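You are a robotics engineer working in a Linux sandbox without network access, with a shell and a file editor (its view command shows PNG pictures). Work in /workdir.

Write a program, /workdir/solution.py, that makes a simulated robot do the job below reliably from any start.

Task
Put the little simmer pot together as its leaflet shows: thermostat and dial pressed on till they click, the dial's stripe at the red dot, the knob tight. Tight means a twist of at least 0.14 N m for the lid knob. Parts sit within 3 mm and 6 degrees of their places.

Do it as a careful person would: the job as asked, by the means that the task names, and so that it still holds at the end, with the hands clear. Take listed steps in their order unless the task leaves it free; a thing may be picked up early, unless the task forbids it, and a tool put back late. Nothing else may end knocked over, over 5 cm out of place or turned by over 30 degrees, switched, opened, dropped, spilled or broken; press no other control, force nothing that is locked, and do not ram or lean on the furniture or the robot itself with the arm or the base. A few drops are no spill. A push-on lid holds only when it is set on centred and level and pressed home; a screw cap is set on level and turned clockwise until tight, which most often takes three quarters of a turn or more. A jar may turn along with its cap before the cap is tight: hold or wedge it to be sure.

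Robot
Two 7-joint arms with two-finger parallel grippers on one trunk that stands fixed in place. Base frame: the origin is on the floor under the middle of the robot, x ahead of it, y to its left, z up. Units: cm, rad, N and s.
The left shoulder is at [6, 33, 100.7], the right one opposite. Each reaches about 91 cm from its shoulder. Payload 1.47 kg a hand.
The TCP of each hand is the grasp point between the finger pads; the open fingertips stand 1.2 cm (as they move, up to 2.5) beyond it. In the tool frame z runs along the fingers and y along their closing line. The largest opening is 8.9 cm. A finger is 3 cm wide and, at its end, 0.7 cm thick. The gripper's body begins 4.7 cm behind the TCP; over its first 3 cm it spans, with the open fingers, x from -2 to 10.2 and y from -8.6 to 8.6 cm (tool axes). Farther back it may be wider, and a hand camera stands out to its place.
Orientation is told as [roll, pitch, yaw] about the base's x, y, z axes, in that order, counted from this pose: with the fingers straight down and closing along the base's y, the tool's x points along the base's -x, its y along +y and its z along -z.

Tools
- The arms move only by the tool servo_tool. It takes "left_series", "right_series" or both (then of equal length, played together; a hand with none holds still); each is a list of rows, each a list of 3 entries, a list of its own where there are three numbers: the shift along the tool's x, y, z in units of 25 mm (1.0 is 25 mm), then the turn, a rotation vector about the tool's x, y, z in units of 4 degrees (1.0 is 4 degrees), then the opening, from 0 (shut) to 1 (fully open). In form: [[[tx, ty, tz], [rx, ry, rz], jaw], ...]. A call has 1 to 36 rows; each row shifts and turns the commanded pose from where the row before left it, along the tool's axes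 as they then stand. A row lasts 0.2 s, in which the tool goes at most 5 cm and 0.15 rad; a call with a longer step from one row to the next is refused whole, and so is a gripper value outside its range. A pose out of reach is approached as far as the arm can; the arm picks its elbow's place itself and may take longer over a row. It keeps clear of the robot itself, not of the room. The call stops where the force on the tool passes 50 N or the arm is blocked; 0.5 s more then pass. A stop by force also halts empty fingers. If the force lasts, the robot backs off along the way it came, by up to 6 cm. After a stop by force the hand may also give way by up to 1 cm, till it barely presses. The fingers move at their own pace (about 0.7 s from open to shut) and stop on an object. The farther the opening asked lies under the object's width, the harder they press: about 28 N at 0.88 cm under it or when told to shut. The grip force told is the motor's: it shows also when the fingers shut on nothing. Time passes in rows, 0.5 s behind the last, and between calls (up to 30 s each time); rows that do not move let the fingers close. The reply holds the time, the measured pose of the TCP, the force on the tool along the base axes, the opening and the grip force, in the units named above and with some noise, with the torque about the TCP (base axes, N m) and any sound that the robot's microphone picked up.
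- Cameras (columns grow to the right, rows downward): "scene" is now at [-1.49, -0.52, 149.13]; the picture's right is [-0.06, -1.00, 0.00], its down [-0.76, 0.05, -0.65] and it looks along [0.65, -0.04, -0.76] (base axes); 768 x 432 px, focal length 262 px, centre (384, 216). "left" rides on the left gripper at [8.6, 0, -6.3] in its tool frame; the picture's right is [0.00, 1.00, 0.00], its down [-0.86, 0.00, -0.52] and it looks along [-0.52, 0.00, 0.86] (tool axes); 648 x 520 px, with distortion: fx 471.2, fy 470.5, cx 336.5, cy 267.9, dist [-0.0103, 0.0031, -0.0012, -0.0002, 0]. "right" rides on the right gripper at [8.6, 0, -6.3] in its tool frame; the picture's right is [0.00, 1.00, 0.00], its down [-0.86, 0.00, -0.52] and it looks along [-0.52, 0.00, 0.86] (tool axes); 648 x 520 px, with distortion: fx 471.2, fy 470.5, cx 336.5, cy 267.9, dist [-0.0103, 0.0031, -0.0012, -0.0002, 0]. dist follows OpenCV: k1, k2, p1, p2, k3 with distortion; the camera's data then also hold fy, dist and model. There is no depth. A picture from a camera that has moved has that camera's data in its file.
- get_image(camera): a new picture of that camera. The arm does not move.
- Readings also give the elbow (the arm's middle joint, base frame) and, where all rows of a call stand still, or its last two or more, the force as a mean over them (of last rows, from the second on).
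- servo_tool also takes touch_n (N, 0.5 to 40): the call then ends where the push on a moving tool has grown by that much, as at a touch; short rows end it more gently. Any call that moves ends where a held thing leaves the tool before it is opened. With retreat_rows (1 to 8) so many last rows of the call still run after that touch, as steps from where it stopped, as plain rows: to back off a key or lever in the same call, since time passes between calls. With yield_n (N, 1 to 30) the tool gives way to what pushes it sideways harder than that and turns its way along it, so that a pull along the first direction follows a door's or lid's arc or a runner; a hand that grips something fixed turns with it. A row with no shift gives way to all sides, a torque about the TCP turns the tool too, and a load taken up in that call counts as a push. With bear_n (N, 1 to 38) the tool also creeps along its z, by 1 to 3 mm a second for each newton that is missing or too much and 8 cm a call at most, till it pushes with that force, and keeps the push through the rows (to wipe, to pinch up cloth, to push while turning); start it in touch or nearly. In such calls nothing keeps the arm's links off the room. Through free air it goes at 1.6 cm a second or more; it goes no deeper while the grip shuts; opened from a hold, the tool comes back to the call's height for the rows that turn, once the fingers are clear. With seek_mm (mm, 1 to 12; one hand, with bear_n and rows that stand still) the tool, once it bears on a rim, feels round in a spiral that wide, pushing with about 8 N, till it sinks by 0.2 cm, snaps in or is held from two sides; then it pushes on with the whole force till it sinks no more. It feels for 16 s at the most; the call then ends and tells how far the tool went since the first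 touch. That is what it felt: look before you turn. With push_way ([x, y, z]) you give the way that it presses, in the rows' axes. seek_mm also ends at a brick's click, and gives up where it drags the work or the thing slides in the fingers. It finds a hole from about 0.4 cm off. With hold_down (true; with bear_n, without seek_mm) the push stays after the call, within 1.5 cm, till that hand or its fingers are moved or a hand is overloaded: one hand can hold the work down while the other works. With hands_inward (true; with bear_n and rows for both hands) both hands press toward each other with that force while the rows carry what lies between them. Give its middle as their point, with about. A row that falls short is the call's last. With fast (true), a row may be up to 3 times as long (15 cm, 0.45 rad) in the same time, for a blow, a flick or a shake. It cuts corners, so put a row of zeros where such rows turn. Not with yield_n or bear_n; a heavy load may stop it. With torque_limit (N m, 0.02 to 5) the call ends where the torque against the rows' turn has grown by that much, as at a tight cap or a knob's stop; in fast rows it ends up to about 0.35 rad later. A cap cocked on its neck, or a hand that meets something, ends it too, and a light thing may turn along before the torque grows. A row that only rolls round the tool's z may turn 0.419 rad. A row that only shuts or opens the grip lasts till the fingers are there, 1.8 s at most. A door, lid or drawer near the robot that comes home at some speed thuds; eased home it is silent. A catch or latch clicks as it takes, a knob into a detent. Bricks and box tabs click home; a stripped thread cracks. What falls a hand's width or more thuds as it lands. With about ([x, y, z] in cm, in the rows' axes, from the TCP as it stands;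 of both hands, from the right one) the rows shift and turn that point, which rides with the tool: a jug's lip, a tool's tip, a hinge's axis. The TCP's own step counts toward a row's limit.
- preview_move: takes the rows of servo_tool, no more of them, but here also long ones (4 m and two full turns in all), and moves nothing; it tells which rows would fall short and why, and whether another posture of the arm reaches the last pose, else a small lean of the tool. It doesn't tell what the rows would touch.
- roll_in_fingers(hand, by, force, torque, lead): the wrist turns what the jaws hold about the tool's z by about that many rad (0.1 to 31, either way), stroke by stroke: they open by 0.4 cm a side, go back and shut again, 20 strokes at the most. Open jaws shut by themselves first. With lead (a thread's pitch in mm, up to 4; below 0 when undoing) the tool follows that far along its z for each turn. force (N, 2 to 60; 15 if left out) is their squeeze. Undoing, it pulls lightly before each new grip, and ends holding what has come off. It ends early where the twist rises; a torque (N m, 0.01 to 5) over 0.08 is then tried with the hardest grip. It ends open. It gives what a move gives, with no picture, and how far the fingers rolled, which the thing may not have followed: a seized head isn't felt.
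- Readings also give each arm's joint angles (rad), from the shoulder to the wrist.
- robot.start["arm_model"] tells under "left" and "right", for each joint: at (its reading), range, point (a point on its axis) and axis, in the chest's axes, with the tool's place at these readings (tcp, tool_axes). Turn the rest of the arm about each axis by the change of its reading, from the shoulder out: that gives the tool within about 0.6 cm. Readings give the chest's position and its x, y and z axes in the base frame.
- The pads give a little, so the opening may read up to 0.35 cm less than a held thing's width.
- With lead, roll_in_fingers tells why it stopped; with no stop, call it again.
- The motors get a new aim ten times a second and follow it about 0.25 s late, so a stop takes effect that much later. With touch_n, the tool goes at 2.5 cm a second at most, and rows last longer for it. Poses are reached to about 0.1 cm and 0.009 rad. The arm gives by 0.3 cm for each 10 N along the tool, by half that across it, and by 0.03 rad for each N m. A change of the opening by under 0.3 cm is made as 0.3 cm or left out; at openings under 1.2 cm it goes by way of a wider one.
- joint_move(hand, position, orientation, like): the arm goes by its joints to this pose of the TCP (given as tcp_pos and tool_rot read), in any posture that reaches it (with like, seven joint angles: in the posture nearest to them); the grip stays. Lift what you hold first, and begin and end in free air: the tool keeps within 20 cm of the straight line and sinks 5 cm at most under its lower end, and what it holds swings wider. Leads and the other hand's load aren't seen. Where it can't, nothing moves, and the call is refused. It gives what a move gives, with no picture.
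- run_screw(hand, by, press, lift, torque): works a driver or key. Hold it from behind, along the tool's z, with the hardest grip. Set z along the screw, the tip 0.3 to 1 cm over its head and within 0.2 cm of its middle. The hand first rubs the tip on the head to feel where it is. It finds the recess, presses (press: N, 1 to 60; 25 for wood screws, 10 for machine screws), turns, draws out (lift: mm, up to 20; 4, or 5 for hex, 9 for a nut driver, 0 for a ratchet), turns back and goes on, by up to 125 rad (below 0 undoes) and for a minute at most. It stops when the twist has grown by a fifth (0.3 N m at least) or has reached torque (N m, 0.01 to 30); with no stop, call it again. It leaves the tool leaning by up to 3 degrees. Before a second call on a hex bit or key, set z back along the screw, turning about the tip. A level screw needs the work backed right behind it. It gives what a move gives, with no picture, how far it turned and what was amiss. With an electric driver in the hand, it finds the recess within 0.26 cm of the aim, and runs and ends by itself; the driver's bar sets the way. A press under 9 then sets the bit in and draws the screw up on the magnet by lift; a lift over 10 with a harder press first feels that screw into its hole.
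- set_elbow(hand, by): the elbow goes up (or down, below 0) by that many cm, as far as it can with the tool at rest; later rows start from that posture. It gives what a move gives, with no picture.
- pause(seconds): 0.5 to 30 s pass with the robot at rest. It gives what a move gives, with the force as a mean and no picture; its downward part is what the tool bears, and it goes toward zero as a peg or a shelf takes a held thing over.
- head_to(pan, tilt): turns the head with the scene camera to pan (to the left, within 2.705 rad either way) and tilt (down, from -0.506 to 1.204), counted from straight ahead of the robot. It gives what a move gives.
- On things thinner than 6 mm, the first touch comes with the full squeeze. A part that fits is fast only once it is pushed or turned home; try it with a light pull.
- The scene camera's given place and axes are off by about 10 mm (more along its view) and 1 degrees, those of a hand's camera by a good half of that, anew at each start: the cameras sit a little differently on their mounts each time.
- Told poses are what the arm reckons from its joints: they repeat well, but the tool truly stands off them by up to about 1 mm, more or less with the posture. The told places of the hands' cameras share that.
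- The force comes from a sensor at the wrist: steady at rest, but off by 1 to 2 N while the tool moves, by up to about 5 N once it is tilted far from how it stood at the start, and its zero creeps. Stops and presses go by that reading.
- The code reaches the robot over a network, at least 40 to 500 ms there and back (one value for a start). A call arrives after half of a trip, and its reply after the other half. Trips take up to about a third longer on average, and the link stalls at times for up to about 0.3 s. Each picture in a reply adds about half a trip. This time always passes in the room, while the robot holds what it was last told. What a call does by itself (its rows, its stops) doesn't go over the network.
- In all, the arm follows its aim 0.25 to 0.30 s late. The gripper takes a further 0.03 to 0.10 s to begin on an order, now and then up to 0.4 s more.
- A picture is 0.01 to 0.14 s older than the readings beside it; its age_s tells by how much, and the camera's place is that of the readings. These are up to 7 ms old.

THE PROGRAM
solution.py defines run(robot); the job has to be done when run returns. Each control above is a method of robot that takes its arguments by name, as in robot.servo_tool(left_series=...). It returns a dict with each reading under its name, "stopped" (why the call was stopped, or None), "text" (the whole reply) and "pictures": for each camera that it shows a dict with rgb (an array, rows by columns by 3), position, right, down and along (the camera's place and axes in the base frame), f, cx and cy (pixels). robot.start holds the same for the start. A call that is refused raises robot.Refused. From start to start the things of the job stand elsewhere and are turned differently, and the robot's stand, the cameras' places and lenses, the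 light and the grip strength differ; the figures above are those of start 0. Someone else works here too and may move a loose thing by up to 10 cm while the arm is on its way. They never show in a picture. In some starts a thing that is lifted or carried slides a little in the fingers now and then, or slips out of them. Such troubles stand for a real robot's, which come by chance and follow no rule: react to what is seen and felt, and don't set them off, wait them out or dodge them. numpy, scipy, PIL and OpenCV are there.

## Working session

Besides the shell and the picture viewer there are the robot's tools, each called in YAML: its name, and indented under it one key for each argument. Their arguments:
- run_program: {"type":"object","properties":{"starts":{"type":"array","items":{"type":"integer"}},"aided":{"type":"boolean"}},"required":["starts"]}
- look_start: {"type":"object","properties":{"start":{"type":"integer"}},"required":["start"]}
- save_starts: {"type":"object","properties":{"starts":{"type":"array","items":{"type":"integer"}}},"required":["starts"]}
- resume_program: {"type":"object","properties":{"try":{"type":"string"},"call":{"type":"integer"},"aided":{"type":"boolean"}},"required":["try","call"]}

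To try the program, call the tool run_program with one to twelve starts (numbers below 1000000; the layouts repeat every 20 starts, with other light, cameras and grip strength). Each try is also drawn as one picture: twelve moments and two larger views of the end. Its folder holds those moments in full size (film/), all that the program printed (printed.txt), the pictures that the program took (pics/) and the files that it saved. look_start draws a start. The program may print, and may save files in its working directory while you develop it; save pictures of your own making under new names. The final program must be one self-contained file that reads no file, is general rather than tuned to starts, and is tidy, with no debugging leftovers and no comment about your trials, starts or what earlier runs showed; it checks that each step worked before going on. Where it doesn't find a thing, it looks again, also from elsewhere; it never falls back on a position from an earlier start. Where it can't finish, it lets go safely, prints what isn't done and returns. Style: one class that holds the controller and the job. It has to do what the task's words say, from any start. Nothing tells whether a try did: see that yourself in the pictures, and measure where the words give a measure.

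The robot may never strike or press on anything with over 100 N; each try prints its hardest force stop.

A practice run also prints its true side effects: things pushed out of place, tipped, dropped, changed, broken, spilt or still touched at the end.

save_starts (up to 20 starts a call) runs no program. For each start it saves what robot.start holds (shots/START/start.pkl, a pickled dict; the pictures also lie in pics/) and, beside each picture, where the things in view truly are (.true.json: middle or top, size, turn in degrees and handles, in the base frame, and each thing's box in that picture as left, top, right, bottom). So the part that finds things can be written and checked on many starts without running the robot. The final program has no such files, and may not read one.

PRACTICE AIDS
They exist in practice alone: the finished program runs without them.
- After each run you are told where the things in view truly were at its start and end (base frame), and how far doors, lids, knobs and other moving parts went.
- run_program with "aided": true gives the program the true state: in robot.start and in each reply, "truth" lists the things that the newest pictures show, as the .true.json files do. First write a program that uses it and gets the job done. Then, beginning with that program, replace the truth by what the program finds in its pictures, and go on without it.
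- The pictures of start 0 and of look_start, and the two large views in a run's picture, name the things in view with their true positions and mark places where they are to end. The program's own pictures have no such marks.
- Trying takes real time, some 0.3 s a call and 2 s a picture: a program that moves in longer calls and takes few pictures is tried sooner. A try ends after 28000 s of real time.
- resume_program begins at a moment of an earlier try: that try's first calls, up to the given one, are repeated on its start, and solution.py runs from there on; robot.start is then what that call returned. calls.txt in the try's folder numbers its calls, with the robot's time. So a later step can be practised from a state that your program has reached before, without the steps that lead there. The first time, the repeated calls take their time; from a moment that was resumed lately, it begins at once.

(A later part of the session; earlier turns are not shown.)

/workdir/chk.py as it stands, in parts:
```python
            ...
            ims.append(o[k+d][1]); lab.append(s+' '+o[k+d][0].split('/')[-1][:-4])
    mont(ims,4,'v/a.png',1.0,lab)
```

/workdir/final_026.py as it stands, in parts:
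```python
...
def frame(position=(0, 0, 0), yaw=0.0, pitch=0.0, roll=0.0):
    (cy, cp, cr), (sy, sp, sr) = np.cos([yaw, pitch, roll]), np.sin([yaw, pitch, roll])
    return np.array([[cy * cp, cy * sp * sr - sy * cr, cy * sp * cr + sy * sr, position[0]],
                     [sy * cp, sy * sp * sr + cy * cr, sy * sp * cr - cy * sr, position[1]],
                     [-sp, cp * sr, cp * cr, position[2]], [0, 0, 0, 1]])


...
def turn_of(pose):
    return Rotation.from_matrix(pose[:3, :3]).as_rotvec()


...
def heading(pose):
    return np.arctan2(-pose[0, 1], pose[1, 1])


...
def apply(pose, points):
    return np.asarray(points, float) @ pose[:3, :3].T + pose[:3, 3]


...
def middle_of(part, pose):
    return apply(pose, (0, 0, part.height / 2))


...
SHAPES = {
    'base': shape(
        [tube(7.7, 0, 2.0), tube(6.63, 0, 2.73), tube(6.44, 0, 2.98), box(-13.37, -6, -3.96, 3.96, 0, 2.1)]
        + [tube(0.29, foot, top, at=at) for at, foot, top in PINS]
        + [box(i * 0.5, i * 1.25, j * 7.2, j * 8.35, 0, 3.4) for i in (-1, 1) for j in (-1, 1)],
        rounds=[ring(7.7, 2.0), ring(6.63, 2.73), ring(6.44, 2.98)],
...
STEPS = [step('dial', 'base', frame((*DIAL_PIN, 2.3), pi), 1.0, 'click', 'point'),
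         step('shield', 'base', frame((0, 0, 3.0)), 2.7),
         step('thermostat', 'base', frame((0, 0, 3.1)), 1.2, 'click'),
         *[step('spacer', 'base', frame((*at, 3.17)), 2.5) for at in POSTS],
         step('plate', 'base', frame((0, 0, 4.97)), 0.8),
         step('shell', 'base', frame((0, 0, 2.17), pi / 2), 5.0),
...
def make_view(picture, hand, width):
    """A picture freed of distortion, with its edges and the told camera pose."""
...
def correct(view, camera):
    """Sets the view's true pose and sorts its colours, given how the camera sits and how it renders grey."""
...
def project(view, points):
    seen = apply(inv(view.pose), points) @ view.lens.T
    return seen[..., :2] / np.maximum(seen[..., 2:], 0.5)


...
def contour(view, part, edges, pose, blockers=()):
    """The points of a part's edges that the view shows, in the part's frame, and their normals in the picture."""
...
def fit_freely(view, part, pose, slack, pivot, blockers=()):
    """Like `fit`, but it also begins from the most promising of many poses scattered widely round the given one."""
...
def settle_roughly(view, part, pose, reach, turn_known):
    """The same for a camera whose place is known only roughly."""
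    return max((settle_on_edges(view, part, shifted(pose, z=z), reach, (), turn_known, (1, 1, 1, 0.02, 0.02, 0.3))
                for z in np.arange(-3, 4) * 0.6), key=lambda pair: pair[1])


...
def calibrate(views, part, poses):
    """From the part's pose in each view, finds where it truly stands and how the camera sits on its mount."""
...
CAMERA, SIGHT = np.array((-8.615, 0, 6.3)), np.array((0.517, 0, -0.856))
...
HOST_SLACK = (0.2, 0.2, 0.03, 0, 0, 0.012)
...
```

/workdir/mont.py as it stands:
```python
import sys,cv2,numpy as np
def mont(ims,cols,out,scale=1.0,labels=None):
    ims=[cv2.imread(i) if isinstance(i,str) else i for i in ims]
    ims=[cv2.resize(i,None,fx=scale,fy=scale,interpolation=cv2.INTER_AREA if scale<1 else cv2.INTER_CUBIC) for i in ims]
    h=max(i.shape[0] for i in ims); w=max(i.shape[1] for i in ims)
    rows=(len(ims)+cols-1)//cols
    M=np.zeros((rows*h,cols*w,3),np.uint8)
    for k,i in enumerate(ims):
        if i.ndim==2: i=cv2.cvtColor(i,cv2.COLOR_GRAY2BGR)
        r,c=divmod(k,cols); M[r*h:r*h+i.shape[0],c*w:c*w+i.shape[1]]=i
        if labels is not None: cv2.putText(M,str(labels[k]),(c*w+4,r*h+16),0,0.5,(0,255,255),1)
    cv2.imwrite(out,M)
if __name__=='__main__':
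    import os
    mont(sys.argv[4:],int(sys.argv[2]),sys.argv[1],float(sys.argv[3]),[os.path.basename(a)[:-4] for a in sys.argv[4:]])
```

View /workdir/v/a.png

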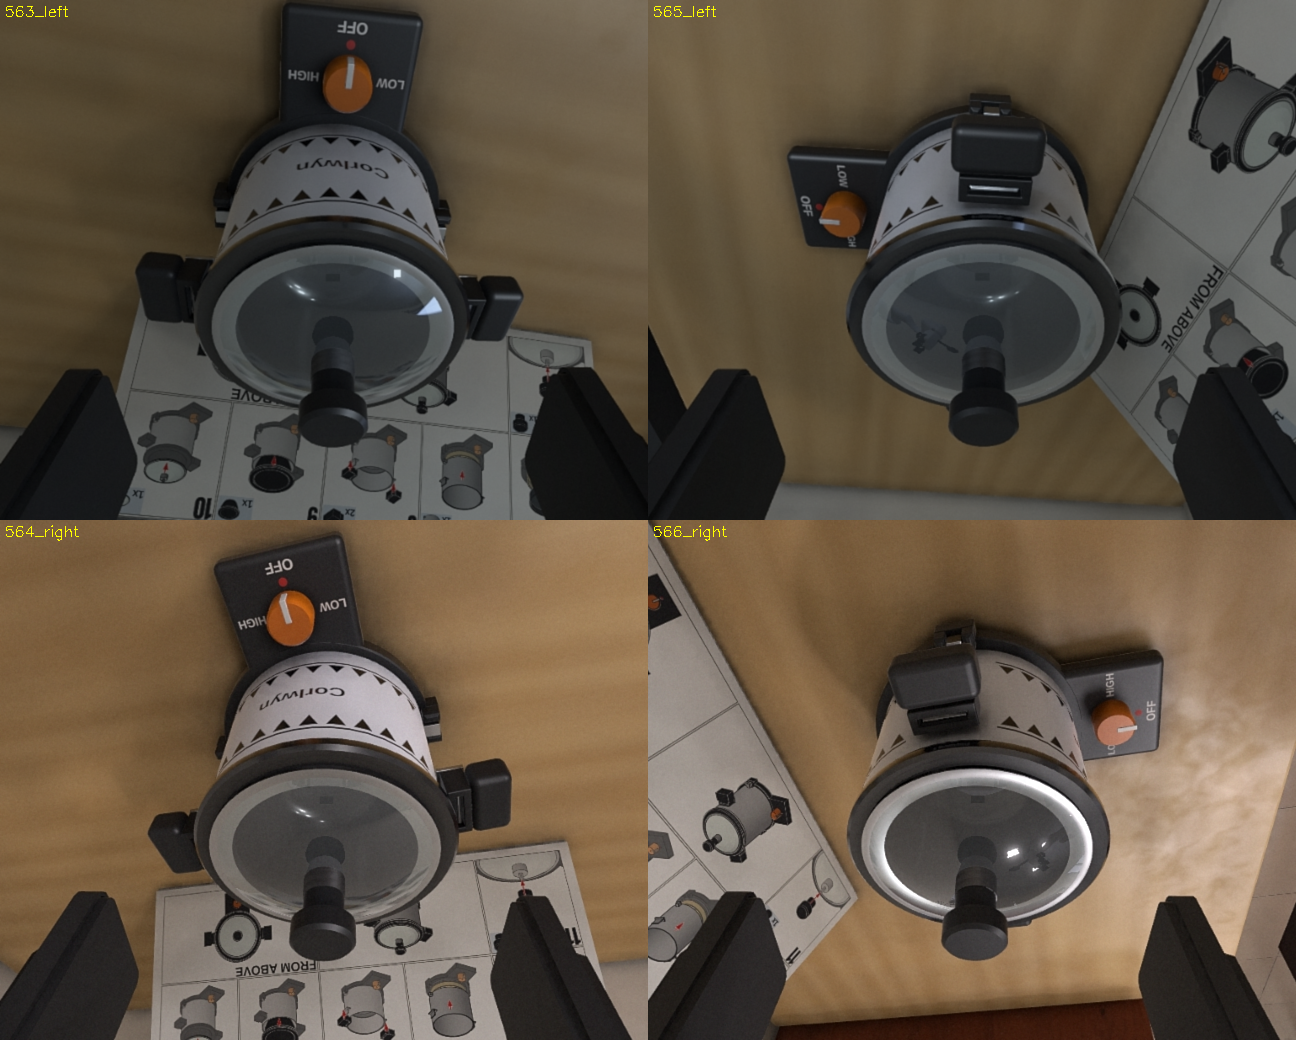

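```bash
cd /workdir && sed -i "s/mont(ims,4,'v\/a.png',1.0,lab)/mont(ims,6,'v\/a.png',0.75,lab)/" chk.py && python3 chk.py 027 138,50.8,1.3 139,51.0,-3.9 140,62.5,0 141,66,0.8 142,55.5,1.6 143,46.2,-5.6 144,54.6,-0.3 145,45.7,1.2 146,63.5,0.3 147,51.5,0.3 153,69.5,1.1 156,45.9,0.5; for s in 139 140 141 142 143 144 146 156; do echo == $s; cat runs/027_start$s/printed.txt | cut -c1-80; ls runs/027_start$s/pics/*.png | xargs -n1 basename | sed 's/.png//; s/_left/L/; s/_right/R/' | tr '\n' ' '; echo; done
```

```text
== 139
the fingers met something on their way to the plate
000L 000R 000_scene 004R 007R 009R 013R 016R 020R 022R 026L 029L 031L 034L 038L 040L 044R 054R 061R 070R 085R 088L 098L 106L 117L 120L 129L 142L 151L 156L 168L 183L 192L 197L 207L 209L 218L 223L 233L 235L 244L 249L 259L 261L 268L 272L 275L 278L 280L 289L 294L 304L 306L 314L 320L 331L 334R 343R 348R 358R 360R 368R 374R 386R 388R 397R 402R 411R 413R 422R 427R 436R 438R 447R 452R 461R 475L 564R 566R 
== 140
the spacer is not in the fingers as it should be
000L 000R 000_scene 004R 007R 009R 012R 014R 018R 021R 025L 027L 030L 032L 036L 039L 044R 048R 053L 061R 068L 073R 078L 083R 093R 099R 113R 128R 133L 143L 148L 158L 161L 170L 181L 190L 202L 210L 215L 227L 242L 251L 256L 266L 268L 281L 284L 287L 289L 298L 303L 312L 315L 323L 328L 338L 340L 348L 354L 363L 365L 374L 379L 388L 392R 400R 405R 415R 417R 425R 430R 440R 442R 450R 455R 463R 465R 473R 478R 488R 490R 498R 503R 513R 530R 622L 624L 632L 639L 641L 
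== 141
the knob is not in the fingers as it should be
000L 000R 000_scene 004R 007R 009R 012R 014R 018R 021R 025L 027L 030L 032L 036L 038L 042R 052R 059R 069R 085R 091L 099L 105L 115L 120R 129R 139R 148R 154R 165R 181R 190R 195R 205R 210L 219L 224L 234L 236L 245L 250L 260L 262L 270L 276L 285L 287L 296L 301L 311L 313L 321L 326L 336L 339R 348R 353R 362R 364R 373R 378R 388R 390R 396R 401R 411R 413R 425R 429R 431R 439R 444R 454R 468L 587R 589R 
== 142
000L 000R 000_scene 004R 007R 009R 012R 014R 018R 021R 025L 027L 030L 032L 036L 039L 043R 053R 060R 074R 088R 094L 104L 110L 120L 123L 133L 143L 152L 157L 171L 185L 194L 199L 209L 211L 220L 226L 235L 237L 246L 251L 263L 265L 274L 279L 286L 289L 297L 302L 312L 315R 324R 329R 338R 341R 349R 354R 366R 368R 376R 382R 391R 393R 401R 406R 415R 417R 425R 430R 439R 459R 551L 553L 
== 143
stopped in row 6 (left hand): the held thing left the tool; the commanded pose i
000L 000R 000_scene 004R 007R 009R 013R 015R 019R 021R 025L 028L 030L 033L 037L 039L 043R 053R 060R 073R 082R 090R 099R 107R 116R 124R 137R 146R 154R 158L 165L 171L 181L 184L 193L 206R 215R 225R 233R 239R 249R 262R 271R 276R 285R 288R 296R 301R 320R 323L 331L 337L 346L 348L 357L 363L 366L 369L 371L 380L 385L 394L 396L 403L 408L 420L 423R 432R 437R 448R 452R 460R 465R 475R 477R 485R 490R 500R 502R 510R 515R 524R 526R 535R 540R 548R 561L 648R 651R 659R 665R 667R 
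== 144
000L 000R 000_scene 004R 007R 009R 012R 014R 018R 020R 024L 027L 029L 032L 036L 038L 042R 052R 059R 075R 090R 096L 105L 113L 124L 127L 136L 151R 160R 171R 179R 185R 197R 211R 219R 225R 234R 236R 245R 250R 260R 265L 274L 279L 289L 291L 299L 305L 314L 316L 325L 330L 343L 345L 353L 358L 368L 371R 379R 385R 394R 396R 405R 410R 419R 427R 435R 437R 445R 450R 460R 462R 470R 475R 485R 499L 589R 592R 
== 146
the thermostat is not in the fingers as it should be
stopped in row 6 (left hand): the held thing left the tool; the commanded pose i
stopped in row 5 (left hand): the held thing left the tool; the commanded pose i
stopped in row 4 (right hand): the held thing left the tool; the commanded pose 
000L 000R 000_scene 004R 007R 009R 012R 014R 018R 021R 025L 027L 030L 032L 036L 039L 043R 053R 060R 075R 089R 095L 105L 111L 121L 124L 137L 141L 144L 147L 155L 170L 179L 185L 197L 212L 221L 226L 236L 238L 247L 252L 262L 264L 272L 278L 287L 289L 298L 305L 309L 311L 319L 325L 334L 336L 345L 351L 354L 356L 365L 370L 381L 386R 394R 399R 409R 411R 419R 430L 438L 444L 456L 459R 468R 473R 482R 484R 493R 498R 505R 507R 513R 521R 524R 526R 534R 539R 549R 563L 655R 657R 665R 671R 673R 
== 156
the handle does not lie as it was seen
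the knob is not in the fingers as it should be
000L 000R 000_scene 004R 007R 009R 013R 016R 020R 025R 029L 031L 035L 038L 042L 044L 048R 058R 065R 079R 092R 101R 109R 115L 124L 132L 142L 145L 154L 165L 174L 180L 188L 201L 210L 215L 225L 227L 236L 241L 251L 253L 262L 267L 277L 279L 288L 293L 302L 305L 313L 318L 328L 330L 332L 341L 346L 356L 360R 363R 367R 373R 376R 380R 382R 389R 395R 414R 416R 424R 429R 439R 447R 454R 456R 465R 471R 480R 486L 499L 502L 504L 513L 518L 527L 545R 636L 638L 646L 652L 654L 
```

View /workdir/v/a.png

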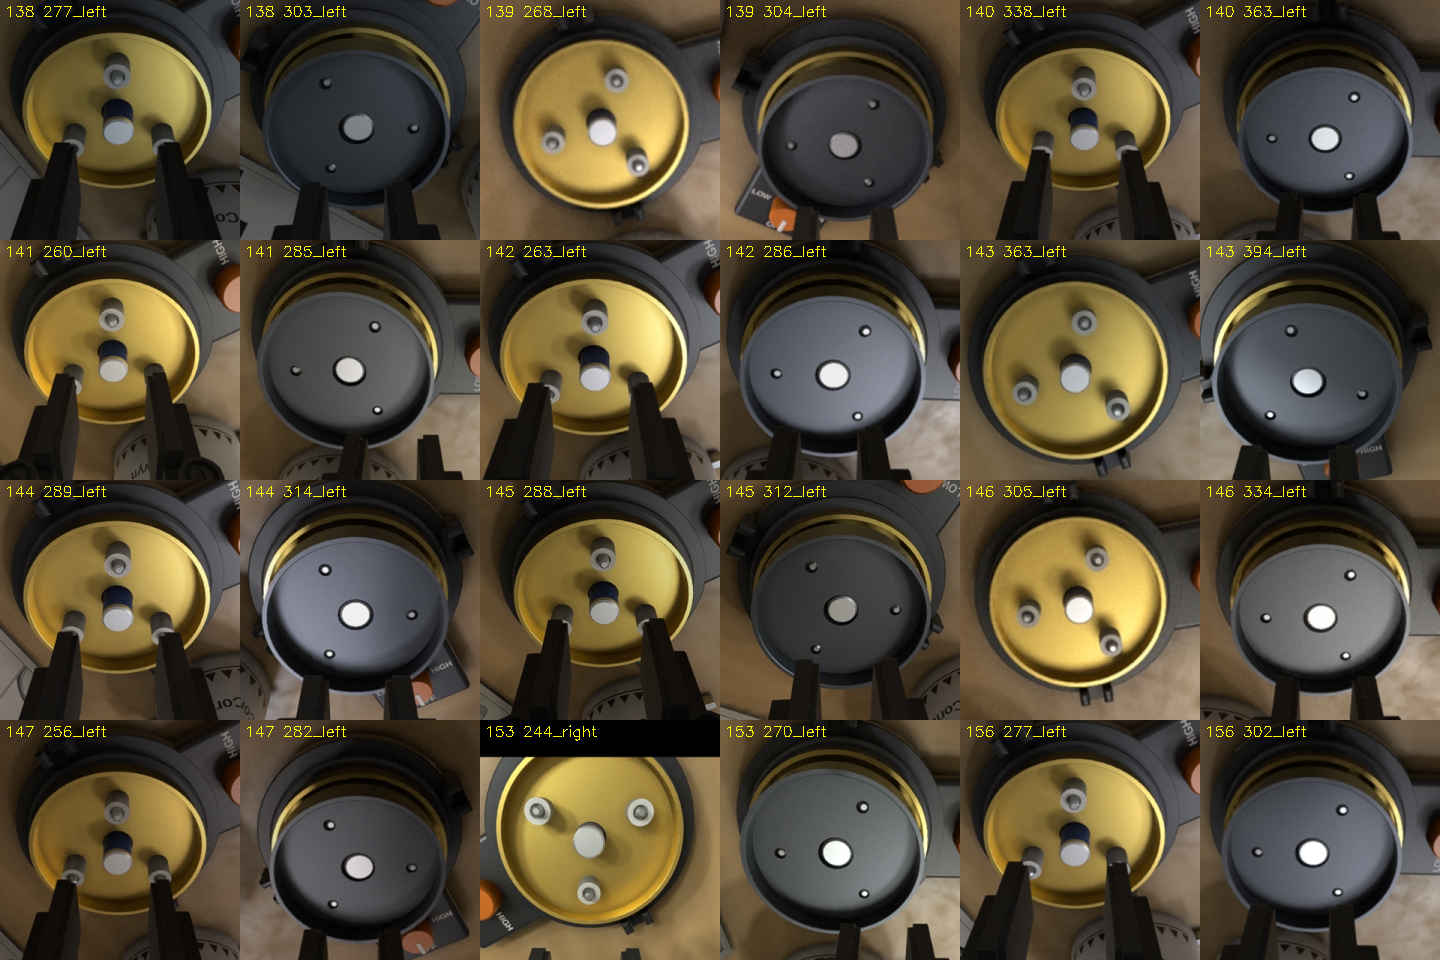

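```bash
cd /workdir && p() { for n in "${@:2}"; do ls runs/027_start$1/pics/${n}_*.png; done; }; python3 mont.py v/a.png 5 0.45 $(p 143 060 073 082 090 099 107 116 124 137 146) $(p 143 154 301 320 357 366) $(p 139 261 272 275 278 280) $(p 156 330 332 360 363 367)
```

```text
(no output)
```

View /workdir/v/a.png

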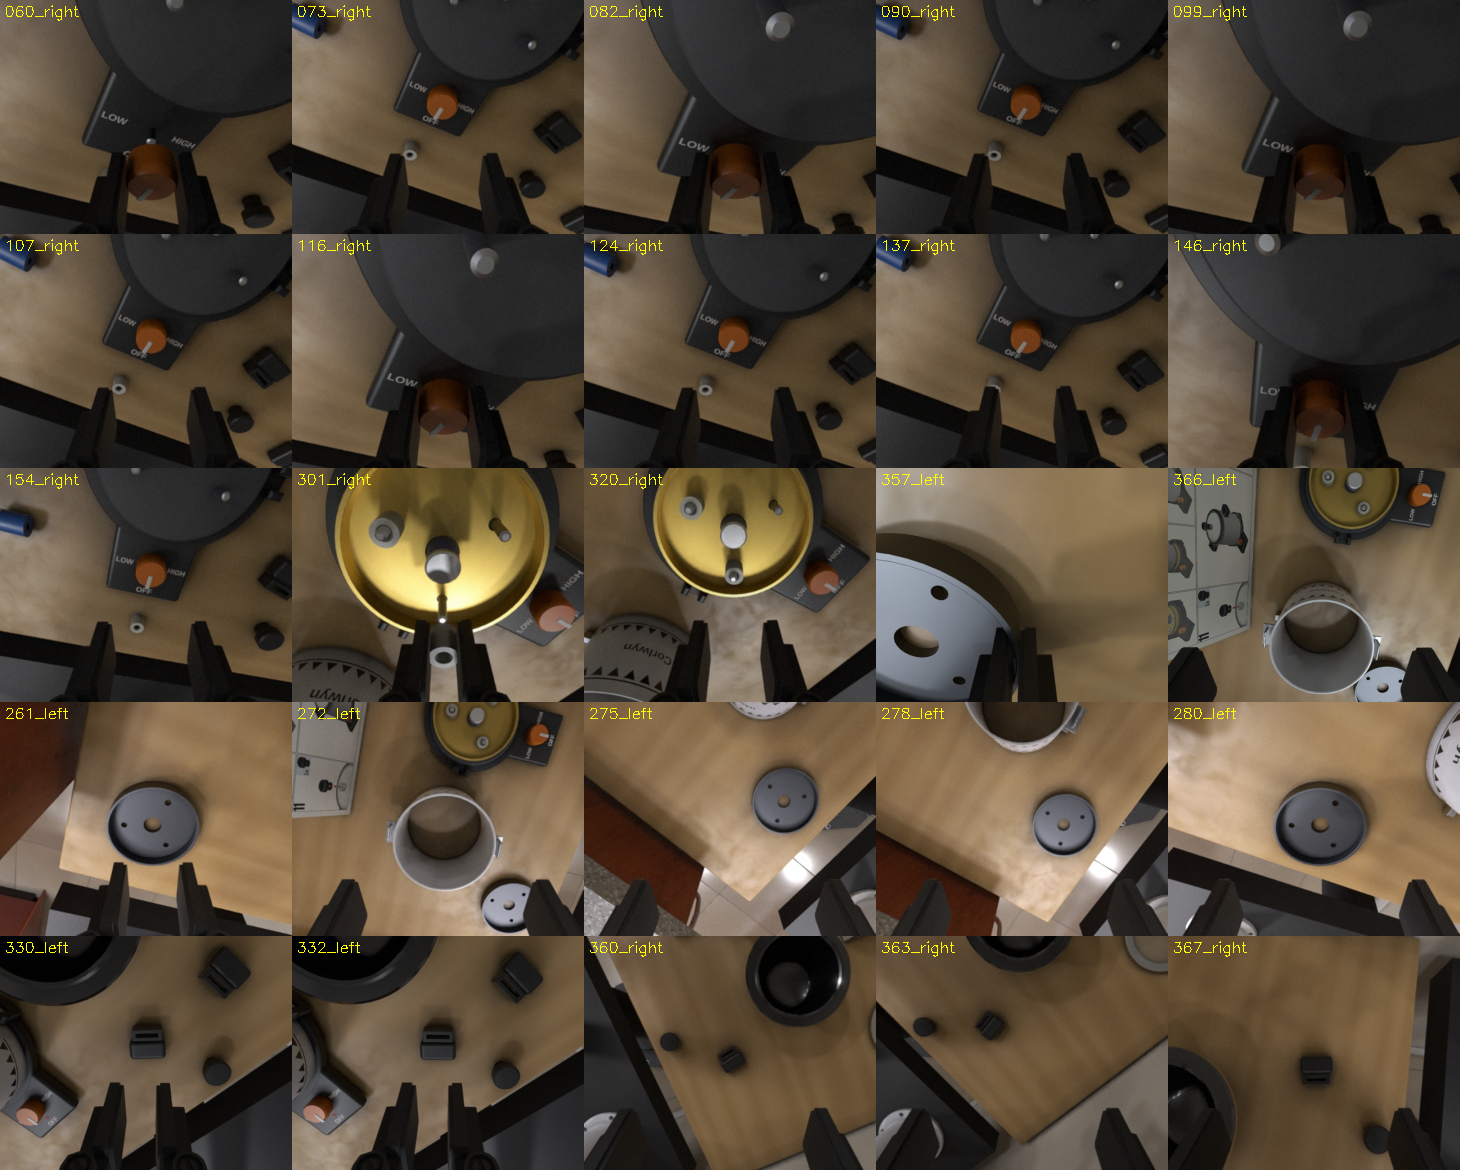

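```bash
cd /workdir && cat > t29.py <<'EOF'
import sys,glob,json,cv2,numpy as np
from final_026 import *
np.set_printoptions(precision=2,suppress=True,linewidth=200)
run='runs/027_start143'
def load(n,width=8.9):
    f=glob.glob(run+'/pics/%03d_*.png'%n)[0]; j=json.load(open(f[:-4]+'.json'))
    j['rgb']=cv2.imread(f)[...,::-1].copy()
    told=frame(j['position']); told[:3,:3]=Rotation.from_matrix(np.c_[j['right'],j['down'],j['along']]).as_matrix()
    cam=frame(CAMERA); cam[:3,:3]=np.c_[(0,1,0),np.cross(SIGHT,(0,1,0)),SIGHT]
    return make_view(j,told@inv(cam),width)
cam=Record(mount=np.eye(4),offset=np.zeros(3),cast=(0,0))
B=SHAPES['base']; a=np.radians(-88); base=frame((43.5-2.9*np.sin(a),-6.1+2.9*np.cos(a),74),a+pi/2)
views=[correct(load(n),cam) for n in (7,9,13,15)]
poses=[settle_roughly(v,B,base,2.5,True)[0] for v in views]
base,mount,err=calibrate(views,B,poses); print(base[:3,3],np.degrees(heading(base)),err)
cam.mount=mount
D=SHAPES['dial']; seat0=STEPS[0].seat
from mont import mont
ims=[];lab=[]
for n,w in ((60,2.8),(73,4.1),(82,2.8),(90,4.1),(99,2.8),(107,4.1),(116,2.8),(124,4.1),(137,3),(146,2.8),(154,4.1)):
    v=correct(load(n,w),cam)
    b,s=fit_freely(v,B,base,HOST_SLACK,frame(base[:3,3]),[(D.solids,base@seat0)]); base=frame(b[:3,3],heading(b))
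    seat=base@seat0
    if n==60: print(n,base[:3,3],np.degrees(heading(base))); continue
    p,sc=fit_freely(v,D,seat,(0.2,0.2,0.08,0.04,0.04,0.15),frame(middle_of(D,seat)),[(B.solids,base)])
    o=inv(seat)@p
    print(n,'base',base[:3,3],'%.1f s%.2f'%(np.degrees(heading(base)),s),'dial',o[:3,3],np.degrees(turn_of(o)),'%.2f'%sc)
    c=project(v,middle_of(D,p)); k=5
    M=np.float32([[k,0,180-k*c[0]],[0,k,180-k*c[1]]]); 
    k=3 if w==2.8 else 4; M=np.float32([[k,0,180-k*c[0]],[0,k,160-k*c[1]]])
    im=cv2.warpAffine(v.rgb[...,::-1].copy(),M,(360,360),flags=cv2.INTER_CUBIC); im=cv2.convertScaleAbs(im,alpha=1.6)
    pts,_=contour(v,D,D.edges,p)
    for q in project(v,apply(p,pts)): cv2.circle(im,tuple(np.int32(M@(*q,1))),1,(0,255,0),-1)
    ims.append(im); lab.append(n)
mont(ims,4,'v/a.png',1.0,lab)
EOF
./py t29.py
```

```text
[46.47 -5.98 73.99] 2.3372891649417813 0.3727632874934886
60 [46.38 -6.04 73.86] 2.1666030883842247
73 base [46.31 -5.97 73.87] 1.9 s0.64 dial [-0.07 -0.04  0.22] [ 0.47 -0.02 -2.97] 0.70
82 base [46.32 -6.02 73.97] 1.8 s0.51 dial [-0.04 -0.02 -0.04] [-0.95  0.81  0.01] 0.59
90 base [46.36 -5.91 73.96] 1.9 s0.63 dial [-0.05 -0.04  0.14] [ 0.16 -0.23 -4.21] 0.69
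99 base [46.34 -5.98 73.97] 1.9 s0.48 dial [-0.05 -0.01 -0.06] [-0.48  1.25 -0.96] 0.60
107 base [46.37 -5.88 73.95] 1.5 s0.67 dial [-0.07 -0.04  0.14] [ 0.13 -0.31 -3.39] 0.69
116 base [46.32 -6.01 73.97] 1.4 s0.49 dial [-0.02 -0.01 -0.06] [-0.74  1.07  1.06] 0.61
124 base [46.43 -5.9  73.96] 0.7 s0.64 dial [-0.08 -0.04  0.16] [ 0.32 -0.22 -2.22] 0.69
137 base [46.41 -5.85 73.95] 0.7 s0.68 dial [-0.05 -0.01  0.03] [ 0.29 -0.37 -2.65] 0.69
146 base [46.37 -5.88 73.93] 0.6 s0.61 dial [-0.08 -0.02 -0.11] [-1.39  0.67 -1.84] 0.54
154 base [46.3  -5.77 73.93] 0.7 s0.58 dial [-0.06  0.01  0.03] [ 0.06 -0.11 -1.06] 0.69
```

View /workdir/v/a.png

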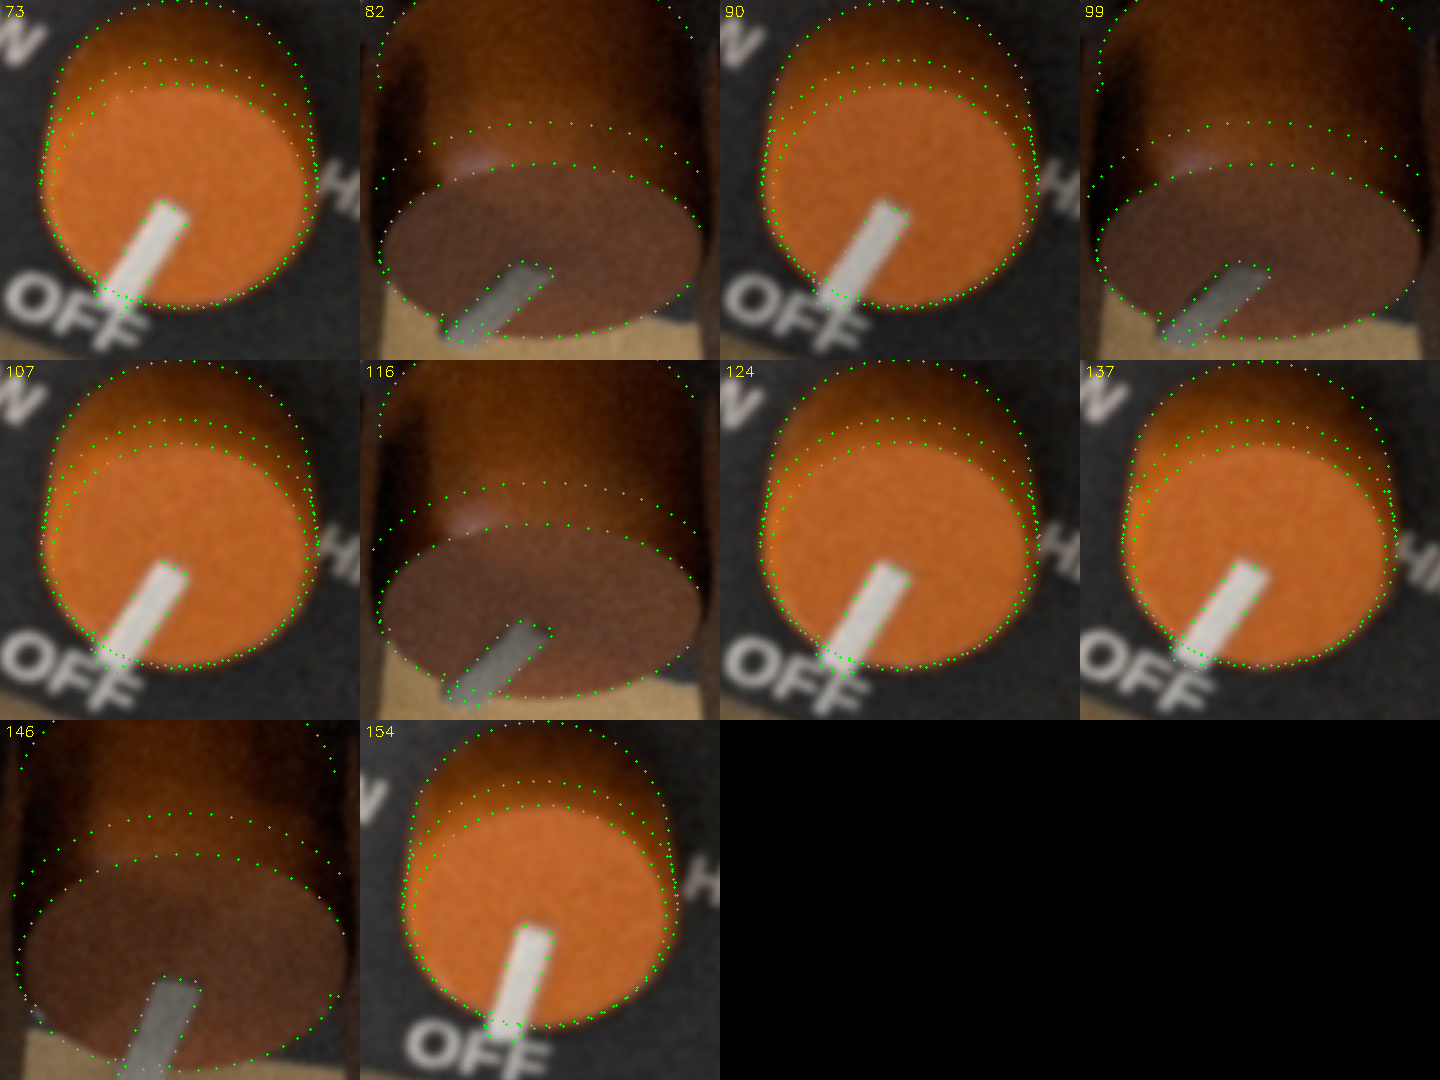

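```bash
cd /workdir && cmp solution.py final_026.py && echo same; du -sh runs; df -h /workdir | tail -1
```

```text
same
7.7G	runs
/dev/vda        252G  9.1G   73G  12% /
```

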